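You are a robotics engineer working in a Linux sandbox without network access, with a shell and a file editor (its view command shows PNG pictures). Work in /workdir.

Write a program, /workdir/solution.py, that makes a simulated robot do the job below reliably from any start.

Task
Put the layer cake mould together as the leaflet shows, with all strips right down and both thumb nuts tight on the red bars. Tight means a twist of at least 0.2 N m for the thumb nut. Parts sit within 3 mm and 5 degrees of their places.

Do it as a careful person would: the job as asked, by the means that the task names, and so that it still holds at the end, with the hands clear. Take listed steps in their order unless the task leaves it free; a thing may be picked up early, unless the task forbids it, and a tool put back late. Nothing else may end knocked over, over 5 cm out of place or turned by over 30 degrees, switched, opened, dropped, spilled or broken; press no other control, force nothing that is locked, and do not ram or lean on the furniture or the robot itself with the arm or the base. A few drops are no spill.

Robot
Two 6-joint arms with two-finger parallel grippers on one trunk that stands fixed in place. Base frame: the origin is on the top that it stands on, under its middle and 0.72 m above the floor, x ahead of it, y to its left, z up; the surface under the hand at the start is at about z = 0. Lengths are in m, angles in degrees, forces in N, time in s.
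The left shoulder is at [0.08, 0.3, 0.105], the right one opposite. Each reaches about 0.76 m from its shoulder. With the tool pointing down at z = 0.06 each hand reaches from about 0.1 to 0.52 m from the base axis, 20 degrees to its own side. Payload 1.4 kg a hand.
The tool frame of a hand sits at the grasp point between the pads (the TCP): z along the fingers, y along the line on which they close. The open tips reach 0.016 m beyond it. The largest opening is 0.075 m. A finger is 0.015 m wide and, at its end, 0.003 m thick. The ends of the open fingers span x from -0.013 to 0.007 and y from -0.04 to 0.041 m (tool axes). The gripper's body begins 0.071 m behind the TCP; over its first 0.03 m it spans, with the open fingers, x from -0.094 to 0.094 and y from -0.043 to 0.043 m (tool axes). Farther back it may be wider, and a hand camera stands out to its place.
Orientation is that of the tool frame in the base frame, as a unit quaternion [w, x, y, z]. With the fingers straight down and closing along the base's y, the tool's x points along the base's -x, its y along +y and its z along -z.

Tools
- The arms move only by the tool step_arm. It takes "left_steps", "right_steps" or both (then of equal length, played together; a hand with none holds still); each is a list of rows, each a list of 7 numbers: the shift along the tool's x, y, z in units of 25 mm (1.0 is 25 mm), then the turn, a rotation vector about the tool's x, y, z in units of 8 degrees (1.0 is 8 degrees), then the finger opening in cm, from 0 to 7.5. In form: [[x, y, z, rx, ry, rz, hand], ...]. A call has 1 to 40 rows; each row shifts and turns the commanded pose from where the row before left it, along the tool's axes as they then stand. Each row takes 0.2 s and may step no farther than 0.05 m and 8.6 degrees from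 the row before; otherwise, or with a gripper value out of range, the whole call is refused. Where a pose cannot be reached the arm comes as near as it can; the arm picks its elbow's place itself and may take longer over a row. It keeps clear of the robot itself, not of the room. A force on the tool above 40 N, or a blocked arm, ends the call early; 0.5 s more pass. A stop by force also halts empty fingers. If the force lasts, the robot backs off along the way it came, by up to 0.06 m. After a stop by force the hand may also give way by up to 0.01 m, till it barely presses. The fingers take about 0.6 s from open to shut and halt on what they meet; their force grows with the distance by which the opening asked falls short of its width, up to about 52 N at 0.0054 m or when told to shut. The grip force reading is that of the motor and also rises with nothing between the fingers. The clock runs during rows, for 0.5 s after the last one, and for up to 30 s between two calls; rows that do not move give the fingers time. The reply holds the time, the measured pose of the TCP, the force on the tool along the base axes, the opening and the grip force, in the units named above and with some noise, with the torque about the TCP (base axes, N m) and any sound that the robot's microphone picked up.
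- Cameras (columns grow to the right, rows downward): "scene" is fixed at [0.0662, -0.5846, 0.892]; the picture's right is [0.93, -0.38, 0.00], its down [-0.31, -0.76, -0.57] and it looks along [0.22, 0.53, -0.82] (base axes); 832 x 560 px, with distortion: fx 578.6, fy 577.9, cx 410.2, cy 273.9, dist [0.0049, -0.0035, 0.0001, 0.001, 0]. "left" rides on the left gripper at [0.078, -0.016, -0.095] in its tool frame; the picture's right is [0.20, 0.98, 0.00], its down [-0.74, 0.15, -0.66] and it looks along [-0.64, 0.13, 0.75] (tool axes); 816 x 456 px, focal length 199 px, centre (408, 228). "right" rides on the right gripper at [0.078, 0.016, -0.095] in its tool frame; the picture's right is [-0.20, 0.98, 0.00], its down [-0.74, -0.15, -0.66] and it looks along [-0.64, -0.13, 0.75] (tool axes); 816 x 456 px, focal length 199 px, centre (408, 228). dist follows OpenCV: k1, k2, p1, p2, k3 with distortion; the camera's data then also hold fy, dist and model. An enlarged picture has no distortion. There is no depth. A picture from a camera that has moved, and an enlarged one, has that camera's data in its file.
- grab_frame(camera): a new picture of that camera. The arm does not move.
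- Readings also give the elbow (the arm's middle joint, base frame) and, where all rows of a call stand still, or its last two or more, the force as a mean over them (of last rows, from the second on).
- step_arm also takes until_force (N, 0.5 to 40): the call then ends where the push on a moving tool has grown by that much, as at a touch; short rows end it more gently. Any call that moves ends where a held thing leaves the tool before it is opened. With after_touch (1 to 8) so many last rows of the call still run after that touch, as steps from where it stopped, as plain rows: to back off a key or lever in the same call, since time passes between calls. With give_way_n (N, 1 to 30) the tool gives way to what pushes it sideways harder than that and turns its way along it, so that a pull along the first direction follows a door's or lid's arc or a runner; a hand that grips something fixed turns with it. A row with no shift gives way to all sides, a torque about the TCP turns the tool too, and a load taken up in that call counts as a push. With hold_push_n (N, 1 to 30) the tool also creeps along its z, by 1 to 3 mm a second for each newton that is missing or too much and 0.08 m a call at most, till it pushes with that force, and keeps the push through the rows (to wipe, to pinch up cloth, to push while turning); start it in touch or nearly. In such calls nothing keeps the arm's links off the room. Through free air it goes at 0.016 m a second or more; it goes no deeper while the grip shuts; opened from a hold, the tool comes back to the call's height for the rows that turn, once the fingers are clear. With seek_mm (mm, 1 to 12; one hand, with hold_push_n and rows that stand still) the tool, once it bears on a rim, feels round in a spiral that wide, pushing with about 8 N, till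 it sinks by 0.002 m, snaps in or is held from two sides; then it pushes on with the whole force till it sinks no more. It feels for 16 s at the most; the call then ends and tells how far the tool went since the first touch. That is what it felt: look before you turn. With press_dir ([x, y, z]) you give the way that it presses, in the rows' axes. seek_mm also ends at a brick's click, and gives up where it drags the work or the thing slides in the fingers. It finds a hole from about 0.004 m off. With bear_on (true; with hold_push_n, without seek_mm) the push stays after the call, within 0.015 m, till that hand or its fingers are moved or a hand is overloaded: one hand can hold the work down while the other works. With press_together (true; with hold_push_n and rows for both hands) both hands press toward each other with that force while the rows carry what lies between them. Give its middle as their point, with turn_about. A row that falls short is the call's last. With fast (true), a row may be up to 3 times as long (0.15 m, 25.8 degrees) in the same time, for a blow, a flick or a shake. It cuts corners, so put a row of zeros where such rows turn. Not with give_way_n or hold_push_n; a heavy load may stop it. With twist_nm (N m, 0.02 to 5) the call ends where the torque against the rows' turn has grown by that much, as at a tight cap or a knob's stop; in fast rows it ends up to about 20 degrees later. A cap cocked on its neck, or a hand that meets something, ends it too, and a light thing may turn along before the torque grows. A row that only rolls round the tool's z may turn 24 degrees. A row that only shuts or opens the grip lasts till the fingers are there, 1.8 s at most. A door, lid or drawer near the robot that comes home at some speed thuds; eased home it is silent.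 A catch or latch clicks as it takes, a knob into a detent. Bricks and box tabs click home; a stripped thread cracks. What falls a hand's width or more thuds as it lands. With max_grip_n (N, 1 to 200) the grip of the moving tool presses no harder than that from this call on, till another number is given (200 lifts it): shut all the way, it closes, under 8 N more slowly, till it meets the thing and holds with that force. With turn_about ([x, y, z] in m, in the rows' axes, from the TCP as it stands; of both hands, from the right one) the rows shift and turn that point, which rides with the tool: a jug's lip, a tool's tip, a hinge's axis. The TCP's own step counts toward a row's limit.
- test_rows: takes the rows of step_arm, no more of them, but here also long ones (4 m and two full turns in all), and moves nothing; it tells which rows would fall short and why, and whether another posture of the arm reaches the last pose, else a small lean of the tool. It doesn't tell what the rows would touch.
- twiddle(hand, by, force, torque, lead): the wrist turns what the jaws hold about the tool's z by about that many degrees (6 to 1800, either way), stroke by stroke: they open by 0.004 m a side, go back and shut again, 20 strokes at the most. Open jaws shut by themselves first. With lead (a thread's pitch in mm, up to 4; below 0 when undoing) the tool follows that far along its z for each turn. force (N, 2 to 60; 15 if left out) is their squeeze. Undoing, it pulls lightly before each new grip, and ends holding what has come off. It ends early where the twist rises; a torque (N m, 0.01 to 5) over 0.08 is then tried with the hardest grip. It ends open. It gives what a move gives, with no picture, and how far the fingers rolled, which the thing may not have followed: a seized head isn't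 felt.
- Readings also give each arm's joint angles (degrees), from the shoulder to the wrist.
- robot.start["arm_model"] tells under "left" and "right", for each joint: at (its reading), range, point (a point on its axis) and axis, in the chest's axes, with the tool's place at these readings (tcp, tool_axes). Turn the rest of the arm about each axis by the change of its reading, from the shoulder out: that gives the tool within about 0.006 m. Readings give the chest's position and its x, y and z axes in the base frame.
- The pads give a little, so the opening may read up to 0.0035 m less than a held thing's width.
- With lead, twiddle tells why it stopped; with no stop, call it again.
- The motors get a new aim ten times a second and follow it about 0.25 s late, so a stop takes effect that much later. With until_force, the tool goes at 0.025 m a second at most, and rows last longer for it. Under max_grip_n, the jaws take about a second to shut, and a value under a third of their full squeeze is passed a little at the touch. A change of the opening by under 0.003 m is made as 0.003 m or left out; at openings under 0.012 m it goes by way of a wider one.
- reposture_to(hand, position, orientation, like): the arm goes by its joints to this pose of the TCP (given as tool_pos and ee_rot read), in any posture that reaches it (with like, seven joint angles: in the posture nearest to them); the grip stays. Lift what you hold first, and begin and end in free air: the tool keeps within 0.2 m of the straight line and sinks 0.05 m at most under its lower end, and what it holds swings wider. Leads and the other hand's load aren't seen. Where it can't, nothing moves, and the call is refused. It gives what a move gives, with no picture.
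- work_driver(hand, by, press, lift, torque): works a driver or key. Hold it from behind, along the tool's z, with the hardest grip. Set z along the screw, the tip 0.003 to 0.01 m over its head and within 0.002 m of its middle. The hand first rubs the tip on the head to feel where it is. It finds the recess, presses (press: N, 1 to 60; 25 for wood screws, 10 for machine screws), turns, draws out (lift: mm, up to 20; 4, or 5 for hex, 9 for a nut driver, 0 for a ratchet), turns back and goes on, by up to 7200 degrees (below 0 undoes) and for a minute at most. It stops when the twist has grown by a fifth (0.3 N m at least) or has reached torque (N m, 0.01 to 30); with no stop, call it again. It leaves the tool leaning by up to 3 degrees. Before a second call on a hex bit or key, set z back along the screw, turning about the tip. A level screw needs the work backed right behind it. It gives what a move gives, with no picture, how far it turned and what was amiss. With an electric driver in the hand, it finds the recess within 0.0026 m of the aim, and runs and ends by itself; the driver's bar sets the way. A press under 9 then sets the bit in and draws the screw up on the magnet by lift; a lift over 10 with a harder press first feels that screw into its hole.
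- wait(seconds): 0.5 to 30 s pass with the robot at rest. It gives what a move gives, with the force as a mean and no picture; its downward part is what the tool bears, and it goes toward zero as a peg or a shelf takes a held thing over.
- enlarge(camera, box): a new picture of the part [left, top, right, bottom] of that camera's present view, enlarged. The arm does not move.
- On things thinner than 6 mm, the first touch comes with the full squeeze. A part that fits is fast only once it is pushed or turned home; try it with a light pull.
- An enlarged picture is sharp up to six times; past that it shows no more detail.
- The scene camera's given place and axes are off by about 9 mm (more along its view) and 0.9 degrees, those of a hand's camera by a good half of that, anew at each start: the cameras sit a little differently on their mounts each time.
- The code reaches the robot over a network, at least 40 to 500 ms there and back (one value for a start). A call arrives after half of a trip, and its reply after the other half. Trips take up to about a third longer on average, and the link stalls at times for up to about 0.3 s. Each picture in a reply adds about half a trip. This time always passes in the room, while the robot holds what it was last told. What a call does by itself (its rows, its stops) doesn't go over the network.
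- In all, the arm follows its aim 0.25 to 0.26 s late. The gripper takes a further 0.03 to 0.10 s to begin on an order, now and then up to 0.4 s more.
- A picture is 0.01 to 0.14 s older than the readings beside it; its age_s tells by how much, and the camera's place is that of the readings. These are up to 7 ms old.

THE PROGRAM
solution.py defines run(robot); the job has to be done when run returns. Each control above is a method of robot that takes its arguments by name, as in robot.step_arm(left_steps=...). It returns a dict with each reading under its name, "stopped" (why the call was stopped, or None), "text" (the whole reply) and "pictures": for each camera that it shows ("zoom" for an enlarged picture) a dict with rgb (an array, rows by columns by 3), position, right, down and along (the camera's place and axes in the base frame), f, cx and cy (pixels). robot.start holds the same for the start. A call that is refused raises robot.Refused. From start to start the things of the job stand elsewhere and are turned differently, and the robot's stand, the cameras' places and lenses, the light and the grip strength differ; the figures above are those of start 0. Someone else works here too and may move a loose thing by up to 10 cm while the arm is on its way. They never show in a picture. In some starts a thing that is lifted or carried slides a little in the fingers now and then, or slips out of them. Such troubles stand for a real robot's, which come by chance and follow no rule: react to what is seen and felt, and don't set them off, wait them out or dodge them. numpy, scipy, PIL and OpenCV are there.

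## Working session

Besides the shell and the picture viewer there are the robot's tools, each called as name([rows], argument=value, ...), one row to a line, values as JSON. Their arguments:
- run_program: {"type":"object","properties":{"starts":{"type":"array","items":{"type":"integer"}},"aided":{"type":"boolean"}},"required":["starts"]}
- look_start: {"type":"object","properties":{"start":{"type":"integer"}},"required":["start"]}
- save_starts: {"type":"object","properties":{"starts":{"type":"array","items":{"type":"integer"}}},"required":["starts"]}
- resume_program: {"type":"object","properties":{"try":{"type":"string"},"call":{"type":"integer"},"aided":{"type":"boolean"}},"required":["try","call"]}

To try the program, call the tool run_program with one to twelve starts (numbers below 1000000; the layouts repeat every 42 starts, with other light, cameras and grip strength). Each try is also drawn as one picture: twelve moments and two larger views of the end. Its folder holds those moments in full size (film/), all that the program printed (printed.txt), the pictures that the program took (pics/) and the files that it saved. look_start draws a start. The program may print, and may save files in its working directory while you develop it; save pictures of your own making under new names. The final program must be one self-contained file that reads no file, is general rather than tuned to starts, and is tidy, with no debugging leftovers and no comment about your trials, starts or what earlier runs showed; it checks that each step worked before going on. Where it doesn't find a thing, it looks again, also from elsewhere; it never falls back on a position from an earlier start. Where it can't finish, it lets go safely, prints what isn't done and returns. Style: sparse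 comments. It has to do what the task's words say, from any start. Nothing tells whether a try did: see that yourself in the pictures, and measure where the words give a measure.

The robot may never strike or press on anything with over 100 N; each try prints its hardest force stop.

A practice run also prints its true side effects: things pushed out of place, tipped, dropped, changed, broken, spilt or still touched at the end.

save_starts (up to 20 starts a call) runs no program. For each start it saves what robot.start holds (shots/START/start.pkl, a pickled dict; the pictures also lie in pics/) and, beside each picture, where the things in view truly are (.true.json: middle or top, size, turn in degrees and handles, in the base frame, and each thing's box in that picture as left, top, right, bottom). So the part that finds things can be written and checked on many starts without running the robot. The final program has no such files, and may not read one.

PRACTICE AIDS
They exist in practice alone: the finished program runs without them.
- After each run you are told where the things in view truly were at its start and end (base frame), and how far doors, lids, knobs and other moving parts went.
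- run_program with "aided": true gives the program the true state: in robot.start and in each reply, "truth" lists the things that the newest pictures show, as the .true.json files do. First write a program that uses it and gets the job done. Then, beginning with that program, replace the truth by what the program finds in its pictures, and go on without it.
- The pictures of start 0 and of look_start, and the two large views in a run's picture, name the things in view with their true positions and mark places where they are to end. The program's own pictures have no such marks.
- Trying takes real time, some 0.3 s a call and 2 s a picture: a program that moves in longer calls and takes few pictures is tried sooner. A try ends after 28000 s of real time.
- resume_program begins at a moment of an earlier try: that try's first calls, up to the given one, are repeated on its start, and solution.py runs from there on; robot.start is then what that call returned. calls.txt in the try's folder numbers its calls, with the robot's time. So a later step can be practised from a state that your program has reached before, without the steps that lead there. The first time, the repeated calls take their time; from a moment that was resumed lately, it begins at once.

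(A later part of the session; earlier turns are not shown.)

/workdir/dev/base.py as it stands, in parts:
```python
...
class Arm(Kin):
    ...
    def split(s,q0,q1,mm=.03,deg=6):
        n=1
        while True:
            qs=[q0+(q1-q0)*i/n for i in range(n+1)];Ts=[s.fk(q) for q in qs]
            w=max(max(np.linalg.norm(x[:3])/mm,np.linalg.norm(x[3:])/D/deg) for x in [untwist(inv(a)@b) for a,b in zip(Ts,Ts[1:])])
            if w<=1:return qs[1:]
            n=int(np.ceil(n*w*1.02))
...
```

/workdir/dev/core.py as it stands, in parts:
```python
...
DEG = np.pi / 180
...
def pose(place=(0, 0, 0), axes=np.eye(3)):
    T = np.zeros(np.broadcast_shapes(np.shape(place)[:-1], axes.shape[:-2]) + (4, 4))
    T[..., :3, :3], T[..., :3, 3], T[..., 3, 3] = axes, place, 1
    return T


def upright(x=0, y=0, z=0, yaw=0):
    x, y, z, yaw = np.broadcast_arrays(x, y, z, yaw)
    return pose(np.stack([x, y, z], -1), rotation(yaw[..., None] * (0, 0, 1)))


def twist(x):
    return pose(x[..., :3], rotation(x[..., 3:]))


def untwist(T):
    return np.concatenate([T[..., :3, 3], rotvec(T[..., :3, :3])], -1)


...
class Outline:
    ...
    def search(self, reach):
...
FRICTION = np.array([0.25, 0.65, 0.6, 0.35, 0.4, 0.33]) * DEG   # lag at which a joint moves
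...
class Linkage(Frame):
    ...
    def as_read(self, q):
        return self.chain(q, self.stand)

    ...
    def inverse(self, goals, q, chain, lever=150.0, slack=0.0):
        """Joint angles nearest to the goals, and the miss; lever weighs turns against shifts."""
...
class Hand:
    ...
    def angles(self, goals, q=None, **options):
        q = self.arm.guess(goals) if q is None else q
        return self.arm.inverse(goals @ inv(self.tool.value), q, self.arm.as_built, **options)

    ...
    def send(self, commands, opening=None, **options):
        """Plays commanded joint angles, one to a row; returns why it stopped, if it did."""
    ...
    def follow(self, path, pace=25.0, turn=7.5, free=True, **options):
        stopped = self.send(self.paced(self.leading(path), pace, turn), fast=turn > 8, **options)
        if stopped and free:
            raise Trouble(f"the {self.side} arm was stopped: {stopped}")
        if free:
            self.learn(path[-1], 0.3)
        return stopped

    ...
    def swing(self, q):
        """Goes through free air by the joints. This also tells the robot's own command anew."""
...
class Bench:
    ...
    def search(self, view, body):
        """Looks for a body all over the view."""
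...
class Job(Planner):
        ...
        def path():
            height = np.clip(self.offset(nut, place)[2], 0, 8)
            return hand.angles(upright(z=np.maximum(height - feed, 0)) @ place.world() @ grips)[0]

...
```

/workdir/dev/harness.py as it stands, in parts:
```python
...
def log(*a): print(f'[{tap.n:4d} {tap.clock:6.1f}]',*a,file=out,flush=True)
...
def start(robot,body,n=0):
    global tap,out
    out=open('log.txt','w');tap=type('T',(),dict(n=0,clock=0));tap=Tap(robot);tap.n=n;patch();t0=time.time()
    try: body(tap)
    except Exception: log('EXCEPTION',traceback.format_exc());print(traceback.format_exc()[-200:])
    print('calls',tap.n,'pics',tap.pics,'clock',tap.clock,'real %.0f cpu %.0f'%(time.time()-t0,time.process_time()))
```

```bash
cd /workdir/runs; cut -c1-200 025_start4/log.txt | grep -v ramp; python - <<'E'
import re,numpy as np,matplotlib
E
python - <<'E'
import re
L=[l for l in open('/workdir/runs/025_start4/log.txt') if 'ramp' in l]
s='';last=None
for l in L:
    m=re.search(r'ramp (\d) (\S+) \[(.*)\]',l);j=int(m[1]);v=m[3].split()
    if j!=last: s+='\nj%d: '%j;last=j
    s+='%s:%.2f '%(m[2],float(v[j]))
print(s)
E
```

```text
[   0    0.0] goal [59.46 41.72 49.89 83.   89.49 70.01] 15.764430728179619
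[   1    1.6]   swing left [59.46 41.72 49.89 83.   89.49 70.01] miss [-0.34  0.26 -0.42  0.63  0.48 -0.09] sag [0. 0. 0. 0. 0. 0.]
[   2    2.8] plain lag [-0.03  0.72 -0.23  0.11  0.58  0.04] miss [-0.03  0.72 -0.23  0.11  0.58  0.04] xyz [ 1.85 -0.58 -4.85] F [-3.   5.3 -1.9] [-0.07, 0.03, 0.04]
[   3    4.0] plain lag [-0.04 -0.62  0.18 -0.09  0.29  0.11] miss [-0.04 -0.62  0.18 -0.09  0.29  0.11] xyz [ 1.11 -0.22  3.65] F [ 2.7 -5.4  1.4] [-0.02, 0.06, 0.01]
[   4    5.2] plain lag [-0.1   0.59 -0.25 -0.    0.3   0.04] miss [-0.1   0.59 -0.25 -0.    0.3   0.04] xyz [ 1.81  0.12 -3.62] F [-3.5  4.8 -2. ] [-0.01, 0.02, 0.02]
[   5    6.3] plain lag [-0.16 -0.71  0.29 -0.29  0.1   0.11] miss [-0.16 -0.71  0.29 -0.29  0.1   0.11] xyz [1.64 0.22 4.01] F [-0.3  0.  -1.4] [-0.04, 0.04, 0.03]
[   6    7.5] plain lag [-0.08  0.53 -0.08  0.07  0.3   0.03] miss [-0.08  0.53 -0.08  0.07  0.3   0.03] xyz [ 1.39 -0.7  -3.82] F [-1.3  2.2  1. ] [-0.02, 0.05, 0.01]
[   7    8.7] plain lag [-0.19 -0.75  0.3  -0.11  0.11  0.11] miss [-0.19 -0.75  0.3  -0.11  0.11  0.11] xyz [ 1.66 -0.59  4.23] F [ 0.7 -1.7  0.1] [-0.02, 0.04, 0.0]
[   8    9.9] plain lag [-0.03  0.47 -0.1  -0.19  0.32  0.04] miss [-0.03  0.47 -0.1  -0.19  0.32  0.04] xyz [ 1.43  0.5  -3.38] F [-6.3  9.  -3.5] [0.0, 0.02, 0.02]
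[   9   11.1] plain lag [-0.13 -0.88  0.81 -0.59  0.09  0.11] miss [-0.13 -0.88  0.81 -0.59  0.09  0.11] xyz [ 1.2  -0.25  3.08] F [-4.5  8.2 -3.7] [-0.1, 0.0, 0.02]
[  10   13.2] shake lag [-0.14 -0.58  0.42 -0.27 -0.11  0.01] miss [-0.14 -0.58  0.42 -0.27 -0.11  0.01] xyz [ 0.68 -0.26  2.59] F [ 2.1 -3.5  1.2] [0.0, -0.01, -0.01]
[  11   15.4] shake lag [-0.06 -0.47 -0.02 -0.03 -0.1   0.12] miss [-0.06 -0.47 -0.02 -0.03 -0.1   0.12] xyz [0.32 0.51 3.64] F [-0.5  0.6 -0.6] [-0.02, -0.01, -0.01]
[  12   17.6] shake lag [-0.05 -0.28 -0.   -0.   -0.11  0.11] miss [-0.05 -0.28 -0.   -0.   -0.11  0.11] xyz [0.13 0.27 2.16] F [ 1.4 -1.7  1.3] [0.05, 0.01, 0.06]
[  13   19.8] shake lag [ 0.03 -0.07 -0.27  0.14  0.01  0.1 ] miss [ 0.03 -0.07 -0.27  0.14  0.01  0.1 ] xyz [-0.04  0.56  1.64] F [-1.5  2.9 -2.4] [-0.02, -0.05, -0.04]
[  14   22.0] shake lag [-0.    0.02 -0.08  0.03 -0.02  0.21] miss [-0.    0.02 -0.08  0.03 -0.02  0.21] xyz [-0.01  0.3   0.15] F [-2.7  6.  -3. ] [-0.01, -0.02, -0.04]
[  15   24.1] shake lag [-0.   -0.2  -0.09  0.13 -0.12 -0.09] miss [-0.   -0.2  -0.09  0.13 -0.12 -0.09] xyz [-0.38 -0.03  1.98] F [-2.7  4.  -1.9] [-0.07, -0.04, 0.03]
[  16   25.3] plain lag [ 0.    0.35  0.   -0.17  0.   -0.16] miss [ 0.    0.35  0.   -0.17  0.   -0.16] xyz [ 0.19  0.34 -2.66] F [-5.3  8.6 -3.4] [-0.05, -0.04, 0.01]
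[  17   26.5] plain lag [-0.06 -1.    0.31 -0.17 -0.1  -0.1 ] miss [-0.06 -1.    0.31 -0.17 -0.1  -0.1 ] xyz [0.15 0.07 6.27] F [-0.1  0.5 -0.9] [-0.02, -0.02, -0.01]
[  18   27.3]   swing left [59.56 41.82 49.99 83.1  89.59 70.11] miss [ 0.05 -0.39 -0.09  0.13  0.09 -0.09] sag [0. 0. 0. 0. 0. 0.]
[  18   27.3] swing lag [ 0.11 -1.04  0.51 -0.22 -0.03 -0.18] miss [-0.05 -0.49 -0.19  0.03 -0.01 -0.19] xyz [0.59 0.59 4.42] F [ 4.4 -8.2  2.6] [0.07, -0.03, 0.0]
[ 108   99.1] goal [19.41  6.3  99.1  74.6  90.   19.41] 0.00047903568167539847
[ 109  100.4]   swing left [19.41  6.3  99.1  74.6  90.   19.41] miss [-0.16 -0.17  0.31 -0.02 -0.81 -0.18] sag [0. 0. 0. 0. 0. 0.]
[ 110  101.8] plain lag [-0.07  0.32  0.25 -0.49 -0.61 -0.18] miss [-0.07  0.32  0.25 -0.49 -0.61 -0.18] xyz [ 0.47  1.56 -2.47] F [1.8 0.4 0.9] [0.05, 0.07, 0.03]
[ 111  103.2] plain lag [-0.09  0.18 -0.41  0.21 -0.59 -0.19] miss [-0.09  0.18 -0.41  0.21 -0.59 -0.19] xyz [0.5  1.41 1.07] F [-2.8  1.4 -1.5] [0.04, -0.07, 0.03]
[ 112  104.6] plain lag [-0.12  0.3   0.55 -0.66 -0.58 -0.19] miss [-0.12  0.3   0.55 -0.66 -0.58 -0.19] xyz [-0.02  1.04 -3.61] F [ 1.2 -0.3  2.1] [0.06, 0.05, 0.04]
[ 113  106.0] plain lag [-0.18  0.18 -0.28  0.14 -0.5  -0.19] miss [-0.18  0.18 -0.28  0.14 -0.5  -0.19] xyz [0.45 0.7  0.48] F [-1.5 -0.1 -1.1] [0.05, -0.06, 0.03]
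[ 114  107.3] plain lag [-0.08  0.24  0.55 -0.6  -0.5  -0.18] miss [-0.08  0.24  0.55 -0.6  -0.5  -0.18] xyz [-0.25  0.96 -3.34] F [-0.1 -0.5  2.8] [0.11, 0.04, 0.02]
[ 115  108.7] plain lag [-0.04  0.09 -0.38  0.33 -0.53 -0.18] miss [-0.04  0.09 -0.38  0.33 -0.53 -0.18] xyz [-0.15  1.25  1.39] F [-2.7  0.9 -2.5] [0.04, -0.05, -0.01]
[ 116  110.1] plain lag [-0.1   0.22  0.53 -0.6  -0.49 -0.19] miss [-0.1   0.22  0.53 -0.6  -0.49 -0.19] xyz [-0.16  0.8  -3.18] F [ 0.6 -0.7  1.7] [0.07, 0.01, 0.01]
[ 117  111.5] plain lag [-0.1   0.1  -0.5   0.2  -0.49 -0.19] miss [-0.1   0.1  -0.5   0.2  -0.49 -0.19] xyz [0.99 1.22 1.7 ] F [-2.5 -0.1 -2.9] [0.09, -0.08, 0.01]
[ 118  113.7] shake lag [-0.21  0.13 -0.3   0.07 -0.18 -0.09] miss [-0.21  0.13 -0.3   0.07 -0.18 -0.09] xyz [ 1.15 -0.09  0.65] F [1.1 0.3 0.1] [-0.02, -0.04, -0.04]
[ 119  115.8] shake lag [-0.1  -0.1   0.06 -0.13  0.01  0.11] miss [-0.1  -0.1   0.06 -0.13  0.01  0.11] xyz [ 0.44 -0.3   0.1 ] F [-1.5  0.1 -0.9] [-0.01, -0.02, 0.02]
[ 120  118.0] shake lag [-0.12 -0.29  0.21 -0.2   0.03  0.11] miss [-0.12 -0.29  0.21 -0.2   0.03  0.11] xyz [ 0.09 -0.56  0.31] F [-0.3 -0.5 -0.1] [-0.03, -0.01, 0.0]
[ 121  120.2] shake lag [-0.1  -0.18  0.03 -0.09 -0.09  0.01] miss [-0.1  -0.18  0.03 -0.09 -0.09  0.01] xyz [ 0.3  -0.08  0.63] F [-0.3 -0.4 -0.3] [-0.01, -0.01, 0.01]
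[ 122  122.4] shake lag [-0.03 -0.12  0.02 -0.16 -0.17  0.21] miss [-0.03 -0.12  0.02 -0.16 -0.17  0.21] xyz [0.42 0.67 0.37] F [-2.9  0.8 -1.2] [0.0, -0.03, 0.04]
[ 123  124.6] shake lag [-0.08 -0.19  0.27 -0.14 -0.1  -0.08] miss [-0.08 -0.19  0.27 -0.14 -0.1  -0.08] xyz [-0.55 -0.33 -0.28] F [ 2.  -0.6  0.5] [0.02, 0.01, -0.04]
[ 124  125.9] plain lag [ 0.03 -0.14  0.62 -0.55 -0.11 -0.08] miss [ 0.03 -0.14  0.62 -0.55 -0.11 -0.08] xyz [-0.6   0.18 -2.06] F [ 1.3 -0.2  1.9] [0.01, 0.01, 0.07]
[ 125  127.3] plain lag [ 0.02 -0.2  -0.3   0.19 -0.1  -0.08] miss [ 0.02 -0.2  -0.3   0.19 -0.1  -0.08] xyz [0.29 0.48 2.11] F [-3.2  0.3 -3. ] [0.0, -0.07, 0.01]
[ 126  128.1]   swing left [19.51  6.4  99.2  74.7  90.1  19.51] miss [-0.09 -0.11  0.27 -0.22  0.    0.02] sag [0. 0. 0. 0. 0. 0.]
[ 126  128.1] swing lag [ 0.16 -0.76 -0.33  0.13 -0.12 -0.01] miss [-0.19 -0.21  0.17 -0.32 -0.1  -0.08] xyz [ 0.77 -0.41  0.08] F [-0.4  0.4 -2.3] [0.02, -0.05, 0.01]

j0: 0.4:0.18 0.8:0.50 1.2:0.92 0.8:0.71 0.4:0.55 0.0:0.18 -0.4:-0.20 -0.8:-0.58 -1.2:-1.02 0.0:-0.24 
j1: 0.2:0.49 0.4:0.52 0.6:0.48 0.8:0.51 1.0:0.51 1.2:0.50 1.0:0.50 0.8:0.50 0.6:0.58 0.4:0.52 0.2:0.40 0.0:0.39 -0.2:0.45 -0.4:0.25 -0.6:0.25 -0.8:-0.03 -1.0:-0.03 -1.2:-1.01 -0.6:-0.95 0.0:-0.82 
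j2: 0.2:0.57 0.4:0.56 0.6:0.59 0.8:1.41 1.0:1.43 1.2:1.43 1.0:1.28 0.8:0.98 0.6:0.98 0.4:0.78 0.2:0.49 0.0:0.03 -0.2:-0.40 -0.4:-0.43 -0.6:-0.46 -0.8:-0.77 -1.0:-0.76 -1.2:-0.78 -0.6:-0.66 0.0:-0.59 
j3: 0.2:-0.00 0.4:0.27 0.6:0.21 0.8:0.21 1.0:0.81 1.2:0.80 1.0:0.85 0.8:0.81 0.6:0.54 0.4:0.52 0.2:0.55 0.0:0.01 -0.2:0.00 -0.4:-0.52 -0.6:-0.53 -0.8:-0.52 -1.0:-1.04 -1.2:-1.11 -0.6:-1.25 0.0:-1.31 
j4: 0.4:0.10 0.8:0.29 1.2:0.90 0.8:0.81 0.4:0.70 0.0:0.50 -0.4:0.11 -0.8:-0.19 -1.2:-0.60 0.0:-0.30 
j5: 0.4:0.38 0.8:0.49 1.2:0.79 0.8:0.79 0.4:0.79 0.0:0.49 -0.4:0.20 -0.8:-0.20 -1.2:-0.81 0.0:-0.01 
j0: 0.4:0.18 0.8:0.57 1.2:0.99 0.8:0.82 0.4:0.68 0.0:0.39 -0.4:-0.10 -0.8:-0.49 -1.2:-0.81 0.0:-0.26 
j1: 0.2:0.19 0.4:0.20 0.6:0.22 0.8:0.21 1.0:0.79 1.2:0.80 1.0:0.80 0.8:0.73 0.6:0.73 0.4:0.73 0.2:0.56 0.0:0.56 -0.2:0.40 -0.4:0.21 -0.6:-0.07 -0.8:-0.40 -1.0:-0.56 -1.2:-0.56 -0.6:-0.58 0.0:-0.58 
j2: 0.2:0.26 0.4:0.57 0.6:0.66 0.8:0.70 1.0:0.81 1.2:0.85 1.0:0.83 0.8:0.82 0.6:0.81 0.4:0.81 0.2:0.70 0.0:0.70 -0.2:0.65 -0.4:0.21 -0.6:0.18 -0.8:-0.02 -1.0:-0.24 -1.2:-0.21 -0.6:-0.19 0.0:0.11 
j3: 0.2:-0.10 0.4:-0.09 0.6:-0.08 0.8:0.70 1.0:0.65 1.2:0.63 1.0:0.73 0.8:0.71 0.6:0.64 0.4:0.61 0.2:0.37 0.0:0.36 -0.2:0.12 -0.4:-0.06 -0.6:-0.47 -0.8:-0.47 -1.0:-0.68 -1.2:-0.92 -0.6:-0.80 0.0:-0.52 
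j4: 0.4:0.09 0.8:0.19 1.2:0.67 0.8:0.49 0.4:0.52 0.0:0.18 -0.4:-0.02 -0.8:-0.21 -1.2:-0.68 0.0:-0.32 
j5: 0.4:0.18 0.8:0.48 1.2:0.68 0.8:0.68 0.4:0.59 0.0:0.59 -0.4:-0.02 -0.8:-0.01 -1.2:-0.71 0.0:-0.11 Traceback (most recent call last):
  File "<stdin>", line 1, in <module>
ModuleNotFoundError: No module named 'matplotlib'
```

```bash
cd /workdir/runs; grep ramp 025_start4/log.txt | cut -c1-100 | sed -n '11,70p;101,160p'
```

```text
[  29   36.1] ramp 1 0.2 [-0.22  0.49  0.   -0.01  0.09 -0.01]
[  30   37.1] ramp 1 0.4 [-0.18  0.52  0.13 -0.1   0.12  0.09]
[  31   37.9] ramp 1 0.6 [-0.17  0.48  0.23 -0.17  0.11  0.08]
[  32   38.6] ramp 1 0.8 [-0.11  0.51  0.73 -0.29  0.09 -0.01]
[  33   39.4] ramp 1 1.0 [-0.1   0.51  0.32 -0.1   0.13  0.09]
[  34   40.2] ramp 1 1.2 [-0.03  0.5   0.3  -0.22  0.1   0.09]
[  35   41.0] ramp 1 1.0 [-0.05  0.5   0.3  -0.21  0.11  0.09]
[  36   41.7] ramp 1 0.8 [0.02 0.5  0.11 0.1  0.12 0.09]
[  37   42.5] ramp 1 0.6 [0.03 0.58 0.02 0.12 0.11 0.09]
[  38   43.3] ramp 1 0.4 [ 0.04  0.52 -0.2   0.27  0.11  0.09]
[  39   44.1] ramp 1 0.2 [-0.09  0.4   0.22 -0.2   0.12  0.09]
[  40   44.9] ramp 1 0.0 [ 0.    0.39  0.17 -0.15  0.12  0.1 ]
[  41   45.7] ramp 1 -0.2 [-0.14  0.45 -0.01  0.21  0.1  -0.01]
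[  42   46.5] ramp 1 -0.4 [-0.1   0.25  0.21 -0.18  0.02  0.08]
[  43   47.3] ramp 1 -0.6 [-0.07  0.25  0.22 -0.16  0.01  0.08]
[  44   48.0] ramp 1 -0.8 [ 0.   -0.03  0.22 -0.17  0.12  0.08]
[  45   48.8] ramp 1 -1.0 [ 0.01 -0.03  0.22 -0.07  0.12  0.08]
[  46   49.6] ramp 1 -1.2 [ 0.03 -1.01  0.63 -0.48  0.11  0.08]
[  47   50.4] ramp 1 -0.6 [ 0.05 -0.95  0.62 -0.36  0.1   0.08]
[  48   51.3] ramp 1 0.0 [-0.03 -0.82  0.52 -0.28 -0.    0.09]
[  49   52.2] ramp 2 0.2 [-0.04 -0.83  0.57 -0.34  0.    0.1 ]
[  50   53.0] ramp 2 0.4 [ 0.05 -0.72  0.56 -0.05  0.1   0.1 ]
[  51   53.8] ramp 2 0.6 [-0.06 -0.72  0.59 -0.02  0.11  0.09]
[  52   54.6] ramp 2 0.8 [-0.02 -0.74  1.41 -0.28  0.09  0.09]
[  53   55.4] ramp 2 1.0 [ 0.04 -0.72  1.43 -0.27  0.11  0.08]
[  54   56.2] ramp 2 1.2 [ 0.   -0.7   1.43 -0.28  0.03  0.08]
[  55   57.0] ramp 2 1.0 [ 0.04 -0.55  1.28 -0.1   0.01  0.09]
[  56   57.8] ramp 2 0.8 [ 0.06 -0.46  0.98 -0.2   0.1   0.09]
[  57   58.6] ramp 2 0.6 [ 0.07 -0.44  0.98 -0.21  0.09  0.09]
[  58   59.4] ramp 2 0.4 [ 0.   -0.4   0.78 -0.04  0.12  0.1 ]
[  59   60.2] ramp 2 0.2 [ 0.04 -0.42  0.49 -0.01  0.11  0.09]
[  60   60.9] ramp 2 0.0 [ 0.01 -0.32  0.03  0.13  0.12  0.08]
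[  61   62.1] ramp 2 -0.2 [ 0.07 -0.27 -0.4   0.13  0.1   0.09]
[  62   62.9] ramp 2 -0.4 [ 0.08 -0.24 -0.43 -0.03  0.09  0.1 ]
[  63   63.7] ramp 2 -0.6 [ 0.05 -0.18 -0.46  0.02  0.11  0.09]
[  64   64.5] ramp 2 -0.8 [ 0.11 -0.23 -0.77  0.23  0.12  0.08]
[  65   65.3] ramp 2 -1.0 [ 0.05 -0.21 -0.76  0.24  0.11  0.08]
[  66   66.1] ramp 2 -1.2 [ 0.02 -0.22 -0.78 -0.07  0.02  0.08]
[  67   66.9] ramp 2 -0.6 [ 0.13 -0.19 -0.66  0.12  0.12  0.08]
[  68   67.7] ramp 2 0.0 [ 0.04 -0.18 -0.59  0.08  0.01  0.09]
[  69   68.5] ramp 3 0.2 [-0.02 -0.23  0.2  -0.   -0.01  0.09]
[  70   69.2] ramp 3 0.4 [ 0.04 -0.17  0.41  0.27  0.11  0.09]
[  71   70.0] ramp 3 0.6 [ 0.07 -0.2   0.42  0.21  0.1   0.09]
[  72   70.8] ramp 3 0.8 [ 0.07 -0.2   0.42  0.21  0.1   0.09]
[  73   71.5] ramp 3 1.0 [ 0.08 -0.21  0.32  0.81  0.1   0.09]
[  74   72.3] ramp 3 1.2 [ 0.08 -0.22  0.31  0.8   0.09  0.09]
[  75   73.1] ramp 3 1.0 [ 0.07 -0.19  0.28  0.85  0.1   0.1 ]
[  76   73.9] ramp 3 0.8 [ 0.07 -0.22  0.31  0.81  0.1   0.09]
[  77   74.7] ramp 3 0.6 [ 0.05 -0.21  0.04  0.54  0.01  0.08]
[  78   75.4] ramp 3 0.4 [ 0.07 -0.24  0.11  0.52 -0.    0.09]
[  79   76.2] ramp 3 0.2 [ 0.02 -0.2   0.06  0.55  0.02  0.08]
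[  80   77.0] ramp 3 0.0 [ 0.01 -0.21  0.12  0.01  0.02  0.09]
[  81   77.8] ramp 3 -0.2 [-0.05 -0.17  0.08  0.    0.    0.09]
[  82   78.5] ramp 3 -0.4 [ 0.01 -0.16  0.12 -0.52  0.02  0.09]
[  83   79.3] ramp 3 -0.6 [ 0.02 -0.15  0.12 -0.53  0.02  0.09]
[  84   80.1] ramp 3 -0.8 [-0.01 -0.14  0.14 -0.52 -0.    0.09]
[  85   80.9] ramp 3 -1.0 [-0.   -0.21  0.38 -1.04  0.02  0.1 ]
[  86   81.7] ramp 3 -1.2 [ 0.11 -0.21  0.4  -1.11  0.02  0.09]
[  87   82.5] ramp 3 -0.6 [ 0.11 -0.16  0.7  -1.25  0.12  0.1 ]
[  88   83.3] ramp 3 0.0 [ 0.12 -0.24  1.19 -1.31  0.11  0.09]
[ 137  136.7] ramp 1 0.2 [-0.25  0.19 -0.11 -0.    0.12  0.08]
[ 138  137.4] ramp 1 0.4 [-0.23  0.2  -0.09  0.01  0.11 -0.02]
[ 139  138.2] ramp 1 0.6 [-0.23  0.22 -0.1  -0.02  0.11 -0.02]
[ 140  139.0] ramp 1 0.8 [-0.22  0.21 -0.08 -0.09  0.1  -0.02]
[ 141  139.8] ramp 1 1.0 [-0.2   0.79 -0.12  0.1   0.09 -0.01]
[ 142  140.6] ramp 1 1.2 [-0.2   0.8  -0.11  0.09  0.09 -0.01]
[ 143  141.3] ramp 1 1.0 [-0.2   0.8  -0.11  0.09  0.09 -0.01]
[ 144  142.1] ramp 1 0.8 [-0.22  0.73 -0.06  0.01  0.1  -0.02]
[ 145  142.9] ramp 1 0.6 [-0.19  0.73 -0.07  0.09  0.09 -0.01]
[ 146  143.7] ramp 1 0.4 [-0.22  0.73 -0.07  0.1   0.1  -0.02]
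[ 147  144.4] ramp 1 0.2 [-0.2   0.56 -0.06  0.08  0.09  0.09]
[ 148  145.2] ramp 1 0.0 [-0.2   0.56 -0.06  0.08  0.09 -0.01]
[ 149  146.0] ramp 1 -0.2 [-0.19  0.4  -0.09  0.11  0.08 -0.11]
[ 150  146.8] ramp 1 -0.4 [-0.19  0.21 -0.09  0.1   0.08 -0.01]
[ 151  147.6] ramp 1 -0.6 [-0.22 -0.07 -0.09  0.08  0.1  -0.01]
[ 152  148.3] ramp 1 -0.8 [-0.1  -0.4  -0.1   0.1   0.09 -0.01]
[ 153  149.1] ramp 1 -1.0 [-0.13 -0.56 -0.04  0.02  0.11 -0.02]
[ 154  149.9] ramp 1 -1.2 [-0.12 -0.56 -0.03  0.03  0.11 -0.02]
[ 155  150.7] ramp 1 -0.6 [-0.01 -0.58 -0.02  0.06  0.09  0.09]
[ 156  151.4] ramp 1 0.0 [ 0.01 -0.58  0.02  0.    0.08  0.09]
[ 157  152.2] ramp 2 0.2 [ 0.   -0.59  0.26  0.05  0.08  0.09]
[ 158  153.0] ramp 2 0.4 [-0.18 -0.59  0.57 -0.04  0.07 -0.01]
[ 159  153.8] ramp 2 0.6 [-0.09 -0.6   0.66 -0.04  0.08 -0.01]
[ 160  154.5] ramp 2 0.8 [ 0.04 -0.6   0.7  -0.    0.16  0.09]
[ 161  155.3] ramp 2 1.0 [-0.1  -0.42  0.81  0.13  0.09  0.08]
[ 162  156.1] ramp 2 1.2 [-0.02 -0.47  0.85  0.02  0.1   0.08]
[ 163  156.9] ramp 2 1.0 [-0.02 -0.37  0.83  0.09  0.11  0.08]
[ 164  157.7] ramp 2 0.8 [-0.   -0.36  0.82  0.09  0.09  0.09]
[ 165  158.4] ramp 2 0.6 [-0.01 -0.37  0.81  0.08  0.09  0.09]
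[ 166  159.2] ramp 2 0.4 [-0.02 -0.38  0.81  0.09  0.1   0.09]
[ 167  160.0] ramp 2 0.2 [-0.01 -0.33  0.7   0.13  0.1   0.08]
[ 168  160.8] ramp 2 0.0 [-0.02 -0.39  0.7  -0.01  0.1   0.09]
[ 169  161.6] ramp 2 -0.2 [-0.01 -0.39  0.65  0.03  0.1   0.08]
[ 170  162.4] ramp 2 -0.4 [-0.01 -0.38  0.21  0.09  0.1   0.09]
[ 171  163.2] ramp 2 -0.6 [-0.03 -0.4   0.18 -0.12  0.11  0.08]
[ 172  163.9] ramp 2 -0.8 [-0.12 -0.33 -0.02 -0.1   0.1   0.08]
[ 173  164.7] ramp 2 -1.0 [-0.09 -0.3  -0.24 -0.04  0.08  0.09]
[ 174  165.5] ramp 2 -1.2 [-0.08 -0.38 -0.21 -0.13  0.08  0.09]
[ 175  166.3] ramp 2 -0.6 [-0.1  -0.37 -0.19 -0.12  0.09  0.09]
[ 176  167.0] ramp 2 0.0 [-0.12 -0.36  0.11 -0.13  0.1   0.09]
[ 177  167.8] ramp 3 0.2 [-0.13 -0.37  0.13 -0.1   0.11  0.08]
[ 178  168.7] ramp 3 0.4 [-0.06 -0.36  0.35 -0.09  0.07 -0.01]
[ 179  169.5] ramp 3 0.6 [-0.11 -0.37  0.36 -0.08  0.1  -0.02]
[ 180  170.3] ramp 3 0.8 [-0.   -0.29  0.31  0.7   0.09 -0.01]
[ 181  171.0] ramp 3 1.0 [-0.   -0.32  0.33  0.65  0.09 -0.02]
[ 182  171.9] ramp 3 1.2 [ 0.02 -0.31  0.32  0.63  0.08 -0.01]
[ 183  172.6] ramp 3 1.0 [-0.02 -0.3   0.33  0.73  0.1  -0.02]
[ 184  173.4] ramp 3 0.8 [-0.01 -0.3   0.32  0.71  0.1  -0.02]
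[ 185  174.2] ramp 3 0.6 [ 0.01 -0.31  0.32  0.64  0.09 -0.01]
[ 186  175.0] ramp 3 0.4 [-0.   -0.3   0.32  0.61  0.09 -0.01]
[ 187  175.8] ramp 3 0.2 [ 0.01 -0.29  0.28  0.37  0.08 -0.01]
[ 188  176.6] ramp 3 0.0 [-0.01 -0.28  0.28  0.36  0.09 -0.01]
[ 189  177.4] ramp 3 -0.2 [-0.03 -0.31  0.31  0.12  0.11 -0.02]
[ 190  178.2] ramp 3 -0.4 [-0.01 -0.25  0.28 -0.06  0.09 -0.01]
[ 191  178.9] ramp 3 -0.6 [-0.02 -0.32  0.31 -0.47  0.1  -0.02]
[ 192  179.7] ramp 3 -0.8 [-0.02 -0.31  0.32 -0.47  0.1  -0.02]
[ 193  180.5] ramp 3 -1.0 [-0.08 -0.32  0.29 -0.68  0.07 -0.01]
[ 194  181.3] ramp 3 -1.2 [-0.06 -0.3   0.28 -0.92  0.06 -0.01]
[ 195  182.1] ramp 3 -0.6 [-0.08 -0.29  0.31 -0.8  -0.02 -0.01]
[ 196  182.9] ramp 3 0.0 [-0.08 -0.32  0.26 -0.52  0.07  0.09]
```

```bash
cat > /workdir/solution.py <<'E'
import sys,pickle; sys.path.insert(0,'/workdir/dev')
import harness as H
from core import *
def body(robot):
    job=Job(robot);h=job.hands[0];A=h.arm
    D=pose(axes=np.diag([1.,-1,-1]));data=[]
    def rec(tag):
        r=robot.last;tool,axes,points=A.as_read(A.q)
        tau=np.cross(axes,tool[:3,3]-points)/1e3@h.force+axes@np.array(r['left_wrist_torque'])
        data.append((tag,h.command.copy(),A.q.copy(),tau,r['left_tool_pos'],r['left_ee_rot'],r['left_joint angles']))
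        return tau
    for G in (upright(254,-100,100,np.pi+10*DEG)@D,):
        q0,m=h.angles(G);H.log('goal',q0/DEG,m);G=A.as_read(q0)[0]
        h.swing(q0)
        for ax,step in ((1,.5),(2,.7),(0,.5),(3,.15*DEG)):
            for d in list(range(0,9))+list(range(7,-9,-1))+list(range(-7,1)):
                x=np.zeros(6);x[ax]=d*step
                q=A.inverse(G@twist(x),q0,A.as_read,slack=5*DEG)[0]
                h.send([q]*5);tau=rec((ax,d))
                H.log(ax,d,'cmd',(q-q0)[1:4]/DEG,'q',(A.q-q0)[1:4]/DEG,'tau',tau,'x',untwist(inv(G)@A.as_read(A.q)[0])/H.U)
    pickle.dump(data,open('data.pkl','wb'))
def run(robot): H.start(robot,body)
E
```

```text
(no output)
```

run_program(starts=[4])

```text
start 4: the program ran to its end; ended at 211 s after 133 calls; force stops 0; side effects: none; picture: runs/026_start4/film.png
truly, at the start (base frame, m): mould base plate middle [0.242, -0.046, 0.039], turned 10.0 degrees; long mould strip middle [0.243, 0.264, 0.031], turned -84.0 degrees; long mould strip middle [0.283, 0.268, 0.031], turned -84.0 degrees; long mould strip middle [0.322, 0.272, 0.031], turned -84.0 degrees; long mould strip middle [0.362, 0.276, 0.031], turned -84.0 degrees; cross mould strip middle [0.237, -0.35, 0.029], turned -78.0 degrees; cross mould strip middle [0.276, -0.341, 0.029], turned -78.0 degrees; cross mould strip middle [0.315, -0.333, 0.029], turned -78.0 degrees; clamp bar middle [0.394, -0.304, 0.008], turned -91.0 degrees; clamp bar middle [0.456, -0.298, 0.008], turned 72.0 degrees; thumb nut middle [0.5, 0.038, 0.008], turned -10.0 degrees; thumb nut middle [0.434, 0.266, 0.008], turned -130.0 degrees; long strip holder middle [0.302, 0.27, 0.011], turned -84.0 degrees; cross strip holder middle [0.276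, -0.341, 0.011], turned -78.0 degrees; sieve middle [0.67, -0.49, 0.046], turned -100.0 degrees; leaflet middle [0.664, -0.055, 0.133], turned -93.0 degrees
truly, at the end (base frame, m): mould base plate middle [0.242, -0.046, 0.039], turned 10.0 degrees; long mould strip middle [0.243, 0.264, 0.031], turned -84.0 degrees; long mould strip middle [0.283, 0.268, 0.031], turned -84.0 degrees; long mould strip middle [0.322, 0.272, 0.031], turned -84.0 degrees; long mould strip middle [0.362, 0.276, 0.031], turned -84.0 degrees; cross mould strip middle [0.237, -0.35, 0.029], turned -78.0 degrees; cross mould strip middle [0.276, -0.341, 0.029], turned -78.0 degrees; cross mould strip middle [0.315, -0.333, 0.029], turned -78.0 degrees; clamp bar middle [0.394, -0.304, 0.008], turned -91.0 degrees; clamp bar middle [0.456, -0.298, 0.008], turned 72.0 degrees; thumb nut middle [0.5, 0.038, 0.008], turned -10.0 degrees; thumb nut middle [0.434, 0.266, 0.008], turned -130.0 degrees; cross strip holder middle [0.276, -0.341, 0.011], turned -78.0 degrees; sieve middle [0.67, -0.49, 0.046], turned -100.0 degrees; leaflet middle [0.664, -0.055, 0.133], turned -93.0 degrees; long strip holder middle [0.302, 0.27, 0.011], turned -84.0 degrees
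calls 133 pics 0 clock 210.8 real 116 cpu 2
```

```bash
cd /workdir/runs; cut -c14-200 026_start4/log.txt | tr -s ' ' | head -70
```

```text
 goal [58.76 42.54 52.33 83. 89.8 68.96] 6.23832076798586
 swing left [58.76 42.54 52.33 83. 89.8 68.96] miss [-0.35 0.3 -0.31 0.48 0.1 -0.13] sag [0. 0. 0. 0. 0. 0.]
 1 0 cmd [0. 0. 0.] q [-0.13 -0.23 0.1 ] tau [ 0.64 0.71 1.53 1.36 -0.12 -0.22] x [ 2.06 -1.06 -2.05 0.31 0.1 0.29]
 1 1 cmd [-0.16 0.28 -0.12] q [-0.14 -0.24 0.1 ] tau [ 0.12 -0.34 -0.41 -0.26 -0.14 0.09] x [ 1.97 -1.08 -2.14 0.33 0.09 0.28]
 1 2 cmd [-0.32 0.56 -0.24] q [-0.13 -0.23 0.09] tau [-0.18 -0.46 -0.6 -0.41 -0.06 0.1 ] x [ 1.97 -1.08 -2.05 0.32 0.09 0.28]
 1 3 cmd [-0.48 0.83 -0.35] q [-0.13 -0.04 0.08] tau [ 0.45 -0.4 -0.79 -0.66 -0.3 0.16] x [ 0.78 -0.02 -1.28 0.16 0.15 0.19]
 1 4 cmd [-0.64 1.11 -0.47] q [-0.14 0.03 0.06] tau [-0.1 -0.59 -1.07 -0.87 -0.1 0.18] x [ 0.96 0.15 -1.07 0.12 0.17 0.19]
 1 5 cmd [-0.79 1.38 -0.58] q [-0.15 0.04 0.08] tau [ 0.14 -0.47 -1.08 -0.97 -0.17 0.19] x [ 0.94 0.23 -1.07 0.1 0.18 0.19]
 1 6 cmd [-0.95 1.65 -0.7 ] q [-0.2 0.88 -0.02] tau [-0.6 -0.82 -1.55 -1.28 0.03 0.26] x [ 1.47 2.84 1.99 -0.55 0.4 0.14]
 1 7 cmd [-1.11 1.92 -0.81] q [-0.2 0.88 -0.02] tau [ 0. -0.93 -1.64 -1.29 -0.24 0.33] x [ 1.47 2.84 1.99 -0.55 0.4 0.14]
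 1 8 cmd [-1.26 2.18 -0.92] q [-0.22 1.18 -0.2 ] tau [ 0.3 -0.87 -1.7 -1.42 -0.34 0.3 ] x [ 1.66 3.13 3.09 -0.63 0.47 0.14]
 1 7 cmd [-1.11 1.92 -0.81] q [-0.22 1.18 -0.2 ] tau [ 0.11 -0.46 -1.17 -1.06 -0.17 0.27] x [ 1.66 3.13 3.09 -0.63 0.47 0.14]
 1 6 cmd [-0.95 1.65 -0.7 ] q [-0.22 1.18 -0.2 ] tau [-0. -0.75 -1.18 -0.86 -0.16 0.21] x [ 1.55 3.2 3.09 -0.63 0.47 0.12]
 1 5 cmd [-0.79 1.38 -0.58] q [-0.22 1.18 -0.2 ] tau [ 0.21 0.15 0.02 -0.06 -0.1 0.04] x [ 1.66 3.13 3.09 -0.63 0.47 0.14]
 1 4 cmd [-0.64 1.11 -0.47] q [-0.23 1.17 -0.21] tau [ 0.29 -0.23 -0.01 0.16 -0.19 0.04] x [ 1.57 3.11 3. -0.61 0.46 0.13]
 1 3 cmd [-0.48 0.83 -0.35] q [-0.2 0.97 -0.12] tau [ 0.18 0.82 1.48 1.19 0.06 -0.2 ] x [ 1.88 2.65 2.39 -0.54 0.42 0.19]
 1 2 cmd [-0.32 0.56 -0.24] q [-0.22 0.28 0.01] tau [ 0.57 0.73 1.27 0.99 -0.1 -0.18] x [ 1.23 0.76 -0.61 0.01 0.21 0.21]
 1 1 cmd [-0.16 0.28 -0.12] q [-0.23 0.27 0. ] tau [-0.07 1.17 1.61 1.1 0.21 -0.19] x [ 1.25 0.67 -0.71 0.03 0.21 0.21]
 1 0 cmd [0. 0. 0.] q [-0.2 0.24 0.01] tau [ 0.28 1.44 1.75 1.08 0.08 -0.18] x [ 1.15 0.64 -0.64 0.03 0.21 0.2 ]
 1 -1 cmd [ 0.16 -0.28 0.12] q [-0.16 -0.17 0.16] tau [ 0.05 1.16 1.76 1.29 0.11 -0.21] x [ 0.9 -0.2 -2.05 0.23 0.13 0.2 ]
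 1 -2 cmd [ 0.32 -0.57 0.24] q [-0.03 -0.52 0.21] tau [-0.03 1.29 2.16 1.71 0.22 -0.31] x [ 0.61 -1.14 -2.54 0.38 0.07 0.22]
 1 -3 cmd [ 0.49 -0.85 0.36] q [-0.03 -0.52 0.2 ] tau [ 0.09 1.1 2.08 1.74 0.19 -0.32] x [ 0.63 -1.22 -2.54 0.4 0.07 0.22]
 1 -4 cmd [ 0.65 -1.14 0.49] q [ 0.3 -1.04 0.36] tau [ 0.92 0.71 1.88 1.78 -0.14 -0.29] x [ 0.43 -2.31 -2.32 0.43 0.07 0.24]
 1 -5 cmd [ 0.82 -1.43 0.61] q [ 0.3 -1.04 0.36] tau [ 0.52 1.23 1.99 1.55 0.01 -0.27] x [ 0.43 -2.31 -2.32 0.43 0.07 0.24]
 1 -6 cmd [ 0.99 -1.72 0.74] q [ 0.7 -1.9 0.81] tau [ 0.31 0.77 1.32 1.08 -0.01 -0.19] x [ 0.51 -3.41 -2.98 0.43 0.05 0.32]
 1 -7 cmd [ 1.15 -2.02 0.86] q [ 0.7 -1.9 0.81] tau [ 0.01 0.49 1.34 1.28 0.12 -0.25] x [ 0.51 -3.41 -2.98 0.43 0.05 0.32]
 1 -8 cmd [ 1.32 -2.32 0.99] q [ 0.7 -1.9 0.81] tau [-0.04 0.35 1.09 1.07 0.15 -0.23] x [ 0.42 -3.43 -2.98 0.44 0.05 0.31]
 1 -7 cmd [ 1.15 -2.02 0.86] q [ 0.71 -1.91 0.79] tau [ 0.05 0.36 1.2 1.23 0.08 -0.23] x [ 0.44 -3.51 -2.98 0.45 0.04 0.31]
 1 -6 cmd [ 0.99 -1.72 0.74] q [ 0.71 -1.91 0.79] tau [-0.03 0.81 1.19 0.86 0.13 -0.17] x [ 0.44 -3.51 -2.98 0.45 0.04 0.31]
 1 -5 cmd [ 0.82 -1.43 0.61] q [ 0.73 -1.95 0.8 ] tau [ 0.32 -0.14 0.4 0.59 -0.1 -0.06] x [-0. -3.48 -3.01 0.47 0.06 0.25]
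 1 -4 cmd [ 0.65 -1.14 0.49] q [ 0.7 -1.92 0.79] tau [-0.17 -0.11 0.15 0.25 0.05 -0.03] x [ 0.26 -3.54 -3.07 0.48 0.03 0.29]
 1 -3 cmd [ 0.49 -0.85 0.36] q [ 0.73 -1.71 0.78] tau [-0.27 -0.62 -1.06 -0.85 -0. 0.12] x [ 0.3 -2.76 -2.02 0.26 0.13 0.25]
 1 -2 cmd [ 0.32 -0.57 0.24] q [ 0.71 -1.65 0.75] tau [-0.27 -0.81 -1.11 -0.79 -0.05 0.13] x [ 0.32 -2.71 -1.91 0.26 0.14 0.24]
 1 -1 cmd [ 0.16 -0.28 0.12] q [ 0.69 -1.15 0.76] tau [-0.11 -0.53 -1.07 -0.91 -0.11 0.15] x [ 0.85 -0.94 0.04 -0.21 0.31 0.22]
 1 0 cmd [0. 0. 0.] q [ 0.69 -1.15 0.76] tau [ 0.14 -0.12 -0.87 -0.96 -0.15 0.15] x [ 0.85 -0.94 0.04 -0.21 0.31 0.22]
 2 0 cmd [0. 0. 0.] q [ 0.69 -1.14 0.78] tau [-0.22 -0.92 -1.18 -0.78 -0.07 0.16] x [ 0.92 -0.84 0.04 -0.23 0.32 0.23]
 2 1 cmd [-0.03 0.21 -0.18] q [ 0.68 -0.8 0.52] tau [-0.17 -0.83 -1.51 -1.23 -0.1 0.22] x [ 1.34 -0.8 1.44 -0.3 0.33 0.3 ]
 2 2 cmd [-0.06 0.42 -0.36] q [ 0.69 -0.18 0.23] tau [-0.29 -0.91 -1.77 -1.48 -0.05 0.26] x [ 1.22 0.33 4.09 -0.61 0.46 0.21]
 2 3 cmd [-0.08 0.62 -0.54] q [ 0.67 -0.14 0.19] tau [-0.3 -0.21 -0.7 -0.69 0.04 0.12] x [ 1.29 0.27 4.11 -0.59 0.46 0.23]
 2 4 cmd [-0.11 0.83 -0.72] q [ 0.59 0.59 -0.3 ] tau [-0.3 -1.61 -2.1 -1.38 -0.16 0.25] x [ 1.32 0.94 6.67 -0.75 0.51 0.21]
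 2 5 cmd [-0.13 1.03 -0.9 ] q [ 0.63 0.56 -0.28] tau [-0.06 0.02 -0.55 -0.65 -0.04 0.12] x [ 1.01 1.05 6.83 -0.78 0.51 0.17]
 2 6 cmd [-0.16 1.23 -1.07] q [ 0.6 0.58 -0.31] tau [-0.07 -0.41 -1.07 -0.97 -0.13 0.21] x [ 1.14 0.91 6.67 -0.74 0.49 0.19]
 2 7 cmd [-0.18 1.43 -1.25] q [ 0.59 0.57 -0.52] tau [-0.13 -1.27 -1.68 -1.1 -0.15 0.21] x [ 0.79 0.05 6.61 -0.52 0.41 0.19]
 2 8 cmd [-0.2 1.63 -1.43] q [ 0.57 0.94 -0.84] tau [-0.44 -0.58 -1.54 -1.42 -0.01 0.23] x [ 0.92 0.06 8.12 -0.55 0.43 0.19]
 2 7 cmd [-0.18 1.43 -1.25] q [ 0.57 0.95 -0.83] tau [-0.19 -0.58 -1.13 -0.93 -0. 0.13] x [ 0.91 0.14 8.12 -0.56 0.43 0.19]
 2 6 cmd [-0.16 1.23 -1.07] q [ 0.55 0.95 -0.82] tau [-0.02 -0.12 -0.41 -0.42 -0.04 0.06] x [ 0.89 0.21 8.03 -0.57 0.43 0.19]
 2 5 cmd [-0.13 1.03 -0.9 ] q [ 0.57 0.9 -0.77] tau [-0.22 0.73 0.22 -0.28 0.13 0.03] x [ 1.05 0.18 7.92 -0.58 0.44 0.22]
 2 4 cmd [-0.11 0.83 -0.72] q [ 0.56 0.89 -0.77] tau [ 0.12 0.54 0.32 -0. 0.01 0.02] x [ 1.05 0.18 7.83 -0.57 0.44 0.22]
 2 3 cmd [-0.08 0.62 -0.54] q [ 0.58 0.79 -0.59] tau [-0.14 0.77 0.97 0.61 0.2 -0.12] x [ 1. 0.58 7.5 -0.66 0.47 0.19]
 2 2 cmd [-0.06 0.42 -0.36] q [ 0.56 0.76 -0.51] tau [ 0.51 1.21 1.05 0.39 -0.05 -0.06] x [ 1.37 0.68 7.21 -0.68 0.49 0.22]
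 2 1 cmd [-0.03 0.21 -0.18] q [ 0.58 0.65 -0.34] tau [ 0.16 0.94 0.6 0.04 0.04 -0.02] x [ 1.34 1. 6.87 -0.76 0.51 0.2 ]
 2 0 cmd [0. 0. 0.] q [ 0.56 0.64 -0.33] tau [ 0.35 0.88 0.77 0.29 -0.04 -0.04] x [ 1.33 0.99 6.69 -0.74 0.51 0.2 ]
 2 -1 cmd [ 0.03 -0.21 0.18] q [ 0.55 -0.15 0.19] tau [ 0.22 0.76 0.92 0.55 0.06 -0.1 ] x [ 0.99 0.27 3.23 -0.48 0.4 0.2 ]
 2 -2 cmd [ 0.06 -0.42 0.36] q [ 0.54 -0.16 0.18] tau [ 0.3 0.66 1.06 0.82 -0.01 -0.14] x [ 0.9 0.25 3.14 -0.46 0.39 0.19]
 2 -3 cmd [ 0.09 -0.64 0.55] q [ 0.56 -0.71 0.63] tau [ 0.29 0.88 1.36 0.99 0.03 -0.21] x [ 1.16 -0.02 0.83 -0.36 0.37 0.23]
 2 -4 cmd [ 0.12 -0.85 0.73] q [ 0.55 -0.72 0.62] tau [ 0.08 1.54 1.69 0.93 0.18 -0.17] x [ 1.07 -0.04 0.74 -0.34 0.36 0.22]
 2 -5 cmd [ 0.15 -1.07 0.92] q [ 0.54 -1.02 0.83] tau [-0.1 0.86 1.18 0.81 0.17 -0.16] x [ 0.78 -0.16 -0.55 -0.26 0.32 0.2 ]
 2 -6 cmd [ 0.19 -1.29 1.1 ] q [ 0.58 -1.4 1.13] tau [ 0.34 1.3 1.43 0.8 0.07 -0.14] x [ 0.58 -0.25 -1.88 -0.22 0.29 0.18]
 2 -7 cmd [ 0.22 -1.51 1.29] q [ 0.58 -1.41 1.12] tau [ 0.26 0.9 1. 0.54 0.03 -0.1 ] x [ 0.6 -0.33 -1.97 -0.2 0.28 0.19]
 2 -8 cmd [ 0.26 -1.73 1.48] q [ 0.58 -1.73 1.39] tau [ 0.06 0.84 1.37 1.06 0.08 -0.19] x [ 0.4 -0.29 -3.37 -0.15 0.26 0.16]
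 2 -7 cmd [ 0.22 -1.51 1.29] q [ 0.57 -1.74 1.39] tau [ 0.22 0.96 1.39 1. 0.05 -0.18] x [ 0.4 -0.3 -3.46 -0.14 0.25 0.16]
 2 -6 cmd [ 0.19 -1.29 1.1 ] q [ 0.57 -1.75 1.38] tau [ 0.18 0.22 0.45 0.37 0. -0.12] x [ 0.72 -0.5 -3.46 -0.12 0.26 0.2 ]
 2 -5 cmd [ 0.15 -1.07 0.92] q [ 0.56 -1.72 1.32] tau [ 0.23 0.31 0.1 -0.09 -0.08 0.05] x [ 0.52 -0.6 -3.44 -0.08 0.24 0.19]
 2 -4 cmd [ 0.12 -0.85 0.73] q [ 0.56 -1.33 1.11] tau [ 0.28 -0.62 -0.99 -0.75 -0.26 0.15] x [ 0.87 -0.15 -1.77 -0.25 0.31 0.2 ]
 2 -3 cmd [ 0.09 -0.64 0.55] q [ 0.56 -1.32 1.12] tau [-0.02 -0.34 -0.83 -0.74 -0.11 0.14] x [ 0.85 -0.07 -1.77 -0.26 0.32 0.2 ]
 2 -2 cmd [ 0.06 -0.42 0.36] q [ 0.54 -1.23 1.02] tau [-0.15 -0.82 -1.37 -1.07 -0.12 0.18] x [ 0.85 -0.15 -1.45 -0.26 0.23 0.23]
 2 -1 cmd [ 0.03 -0.21 0.18] q [ 0.54 -1.23 1.02] tau [ 0.18 -0.74 -1.1 -0.8 -0.19 0.15] x [ 0.85 -0.15 -1.45 -0.26 0.23 0.23]
 2 0 cmd [0. 0. 0.] q [ 0.51 -0.99 0.82] tau [-0.32 -0.79 -1.19 -0.87 -0.04 0.16] x [ 0.35 0.06 -0.61 -0.29 0.2 0.18]
 0 0 cmd [0. 0. 0.] q [ 0.48 -0.92 0.8 ] tau [ 0.36 -0.91 -1.11 -0.69 -0.28 0.13] x [ 0.35 0.2 -0.49 -0.31 0.21 0.17]
 0 1 cmd [-0.06 0.11 -0.05] q [ 0.49 -0.83 0.68] tau [-0.19 -0.73 -1.26 -1.01 -0.09 0.2 ] x [ 0.8 -0.16 -0.09 -0.27 0.22 0.22]
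```

```bash
cat > /workdir/solution.py <<'E'
import sys,pickle; sys.path.insert(0,'/workdir/dev')
import harness as H
from core import *
def body(robot):
    job=Job(robot);h=job.hands[0];A=h.arm
    D=pose(axes=np.diag([1.,-1,-1]))
    shakes = np.outer(np.arange(8, 1, -1) / 4 * (-1) ** np.arange(7), FRICTION * (1, 1, -1, 1, 1, 1))
    def centre(tag):
        m=0
        for s in (1,-1):
            h.send([q0+s*1.5*DEG*np.array([1,-1,1,-1,1,1])]*2+[q0+s*.7*DEG*np.array([1,-1,1,-1,1,1]),q0]);m=m+(A.q-q0)/2
        H.log(tag,m/DEG,untwist(inv(A.as_read(q0)[0])@A.as_read(q0+m)[0])/H.U)
    for G in (upright(254,-100,100,np.pi+10*DEG)@D,upright(300,200,120,np.pi)@D):
        q0,m=h.angles(G);q0[3]=min(q0[3],80*DEG);H.log('goal',q0/DEG,m);G=A.as_read(q0)[0]
        h.swing(q0);centre('start');centre('start')
        q1=A.inverse(G@twist(np.array([0,-15,-10,4*DEG,0,0])),q0,A.as_read,slack=5*DEG)[0];H.log('q1',q1/DEG)
        h.send([q1,q0]*10);centre('pairs')
        h.send([*(q0+shakes),q0]*10);centre('shakes in 2 calls')
        for k in range(10): h.send([*(q0+shakes),q0])
        centre('shakes in 10 calls')
        for k in range(15): h.send([q0])
        centre('still calls')
        q1=A.inverse(G@twist(np.array([0,0,-10,0,0,0.])),q0,A.as_read,slack=5*DEG)[0]
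        for k in range(8): h.follow([q1],3,free=False);h.follow([q0],3,free=False)
        centre('updown')
        h.swing(q0+2*DEG);centre('swing')
def run(robot): H.start(robot,body)
E
```

```text
(no output)
```

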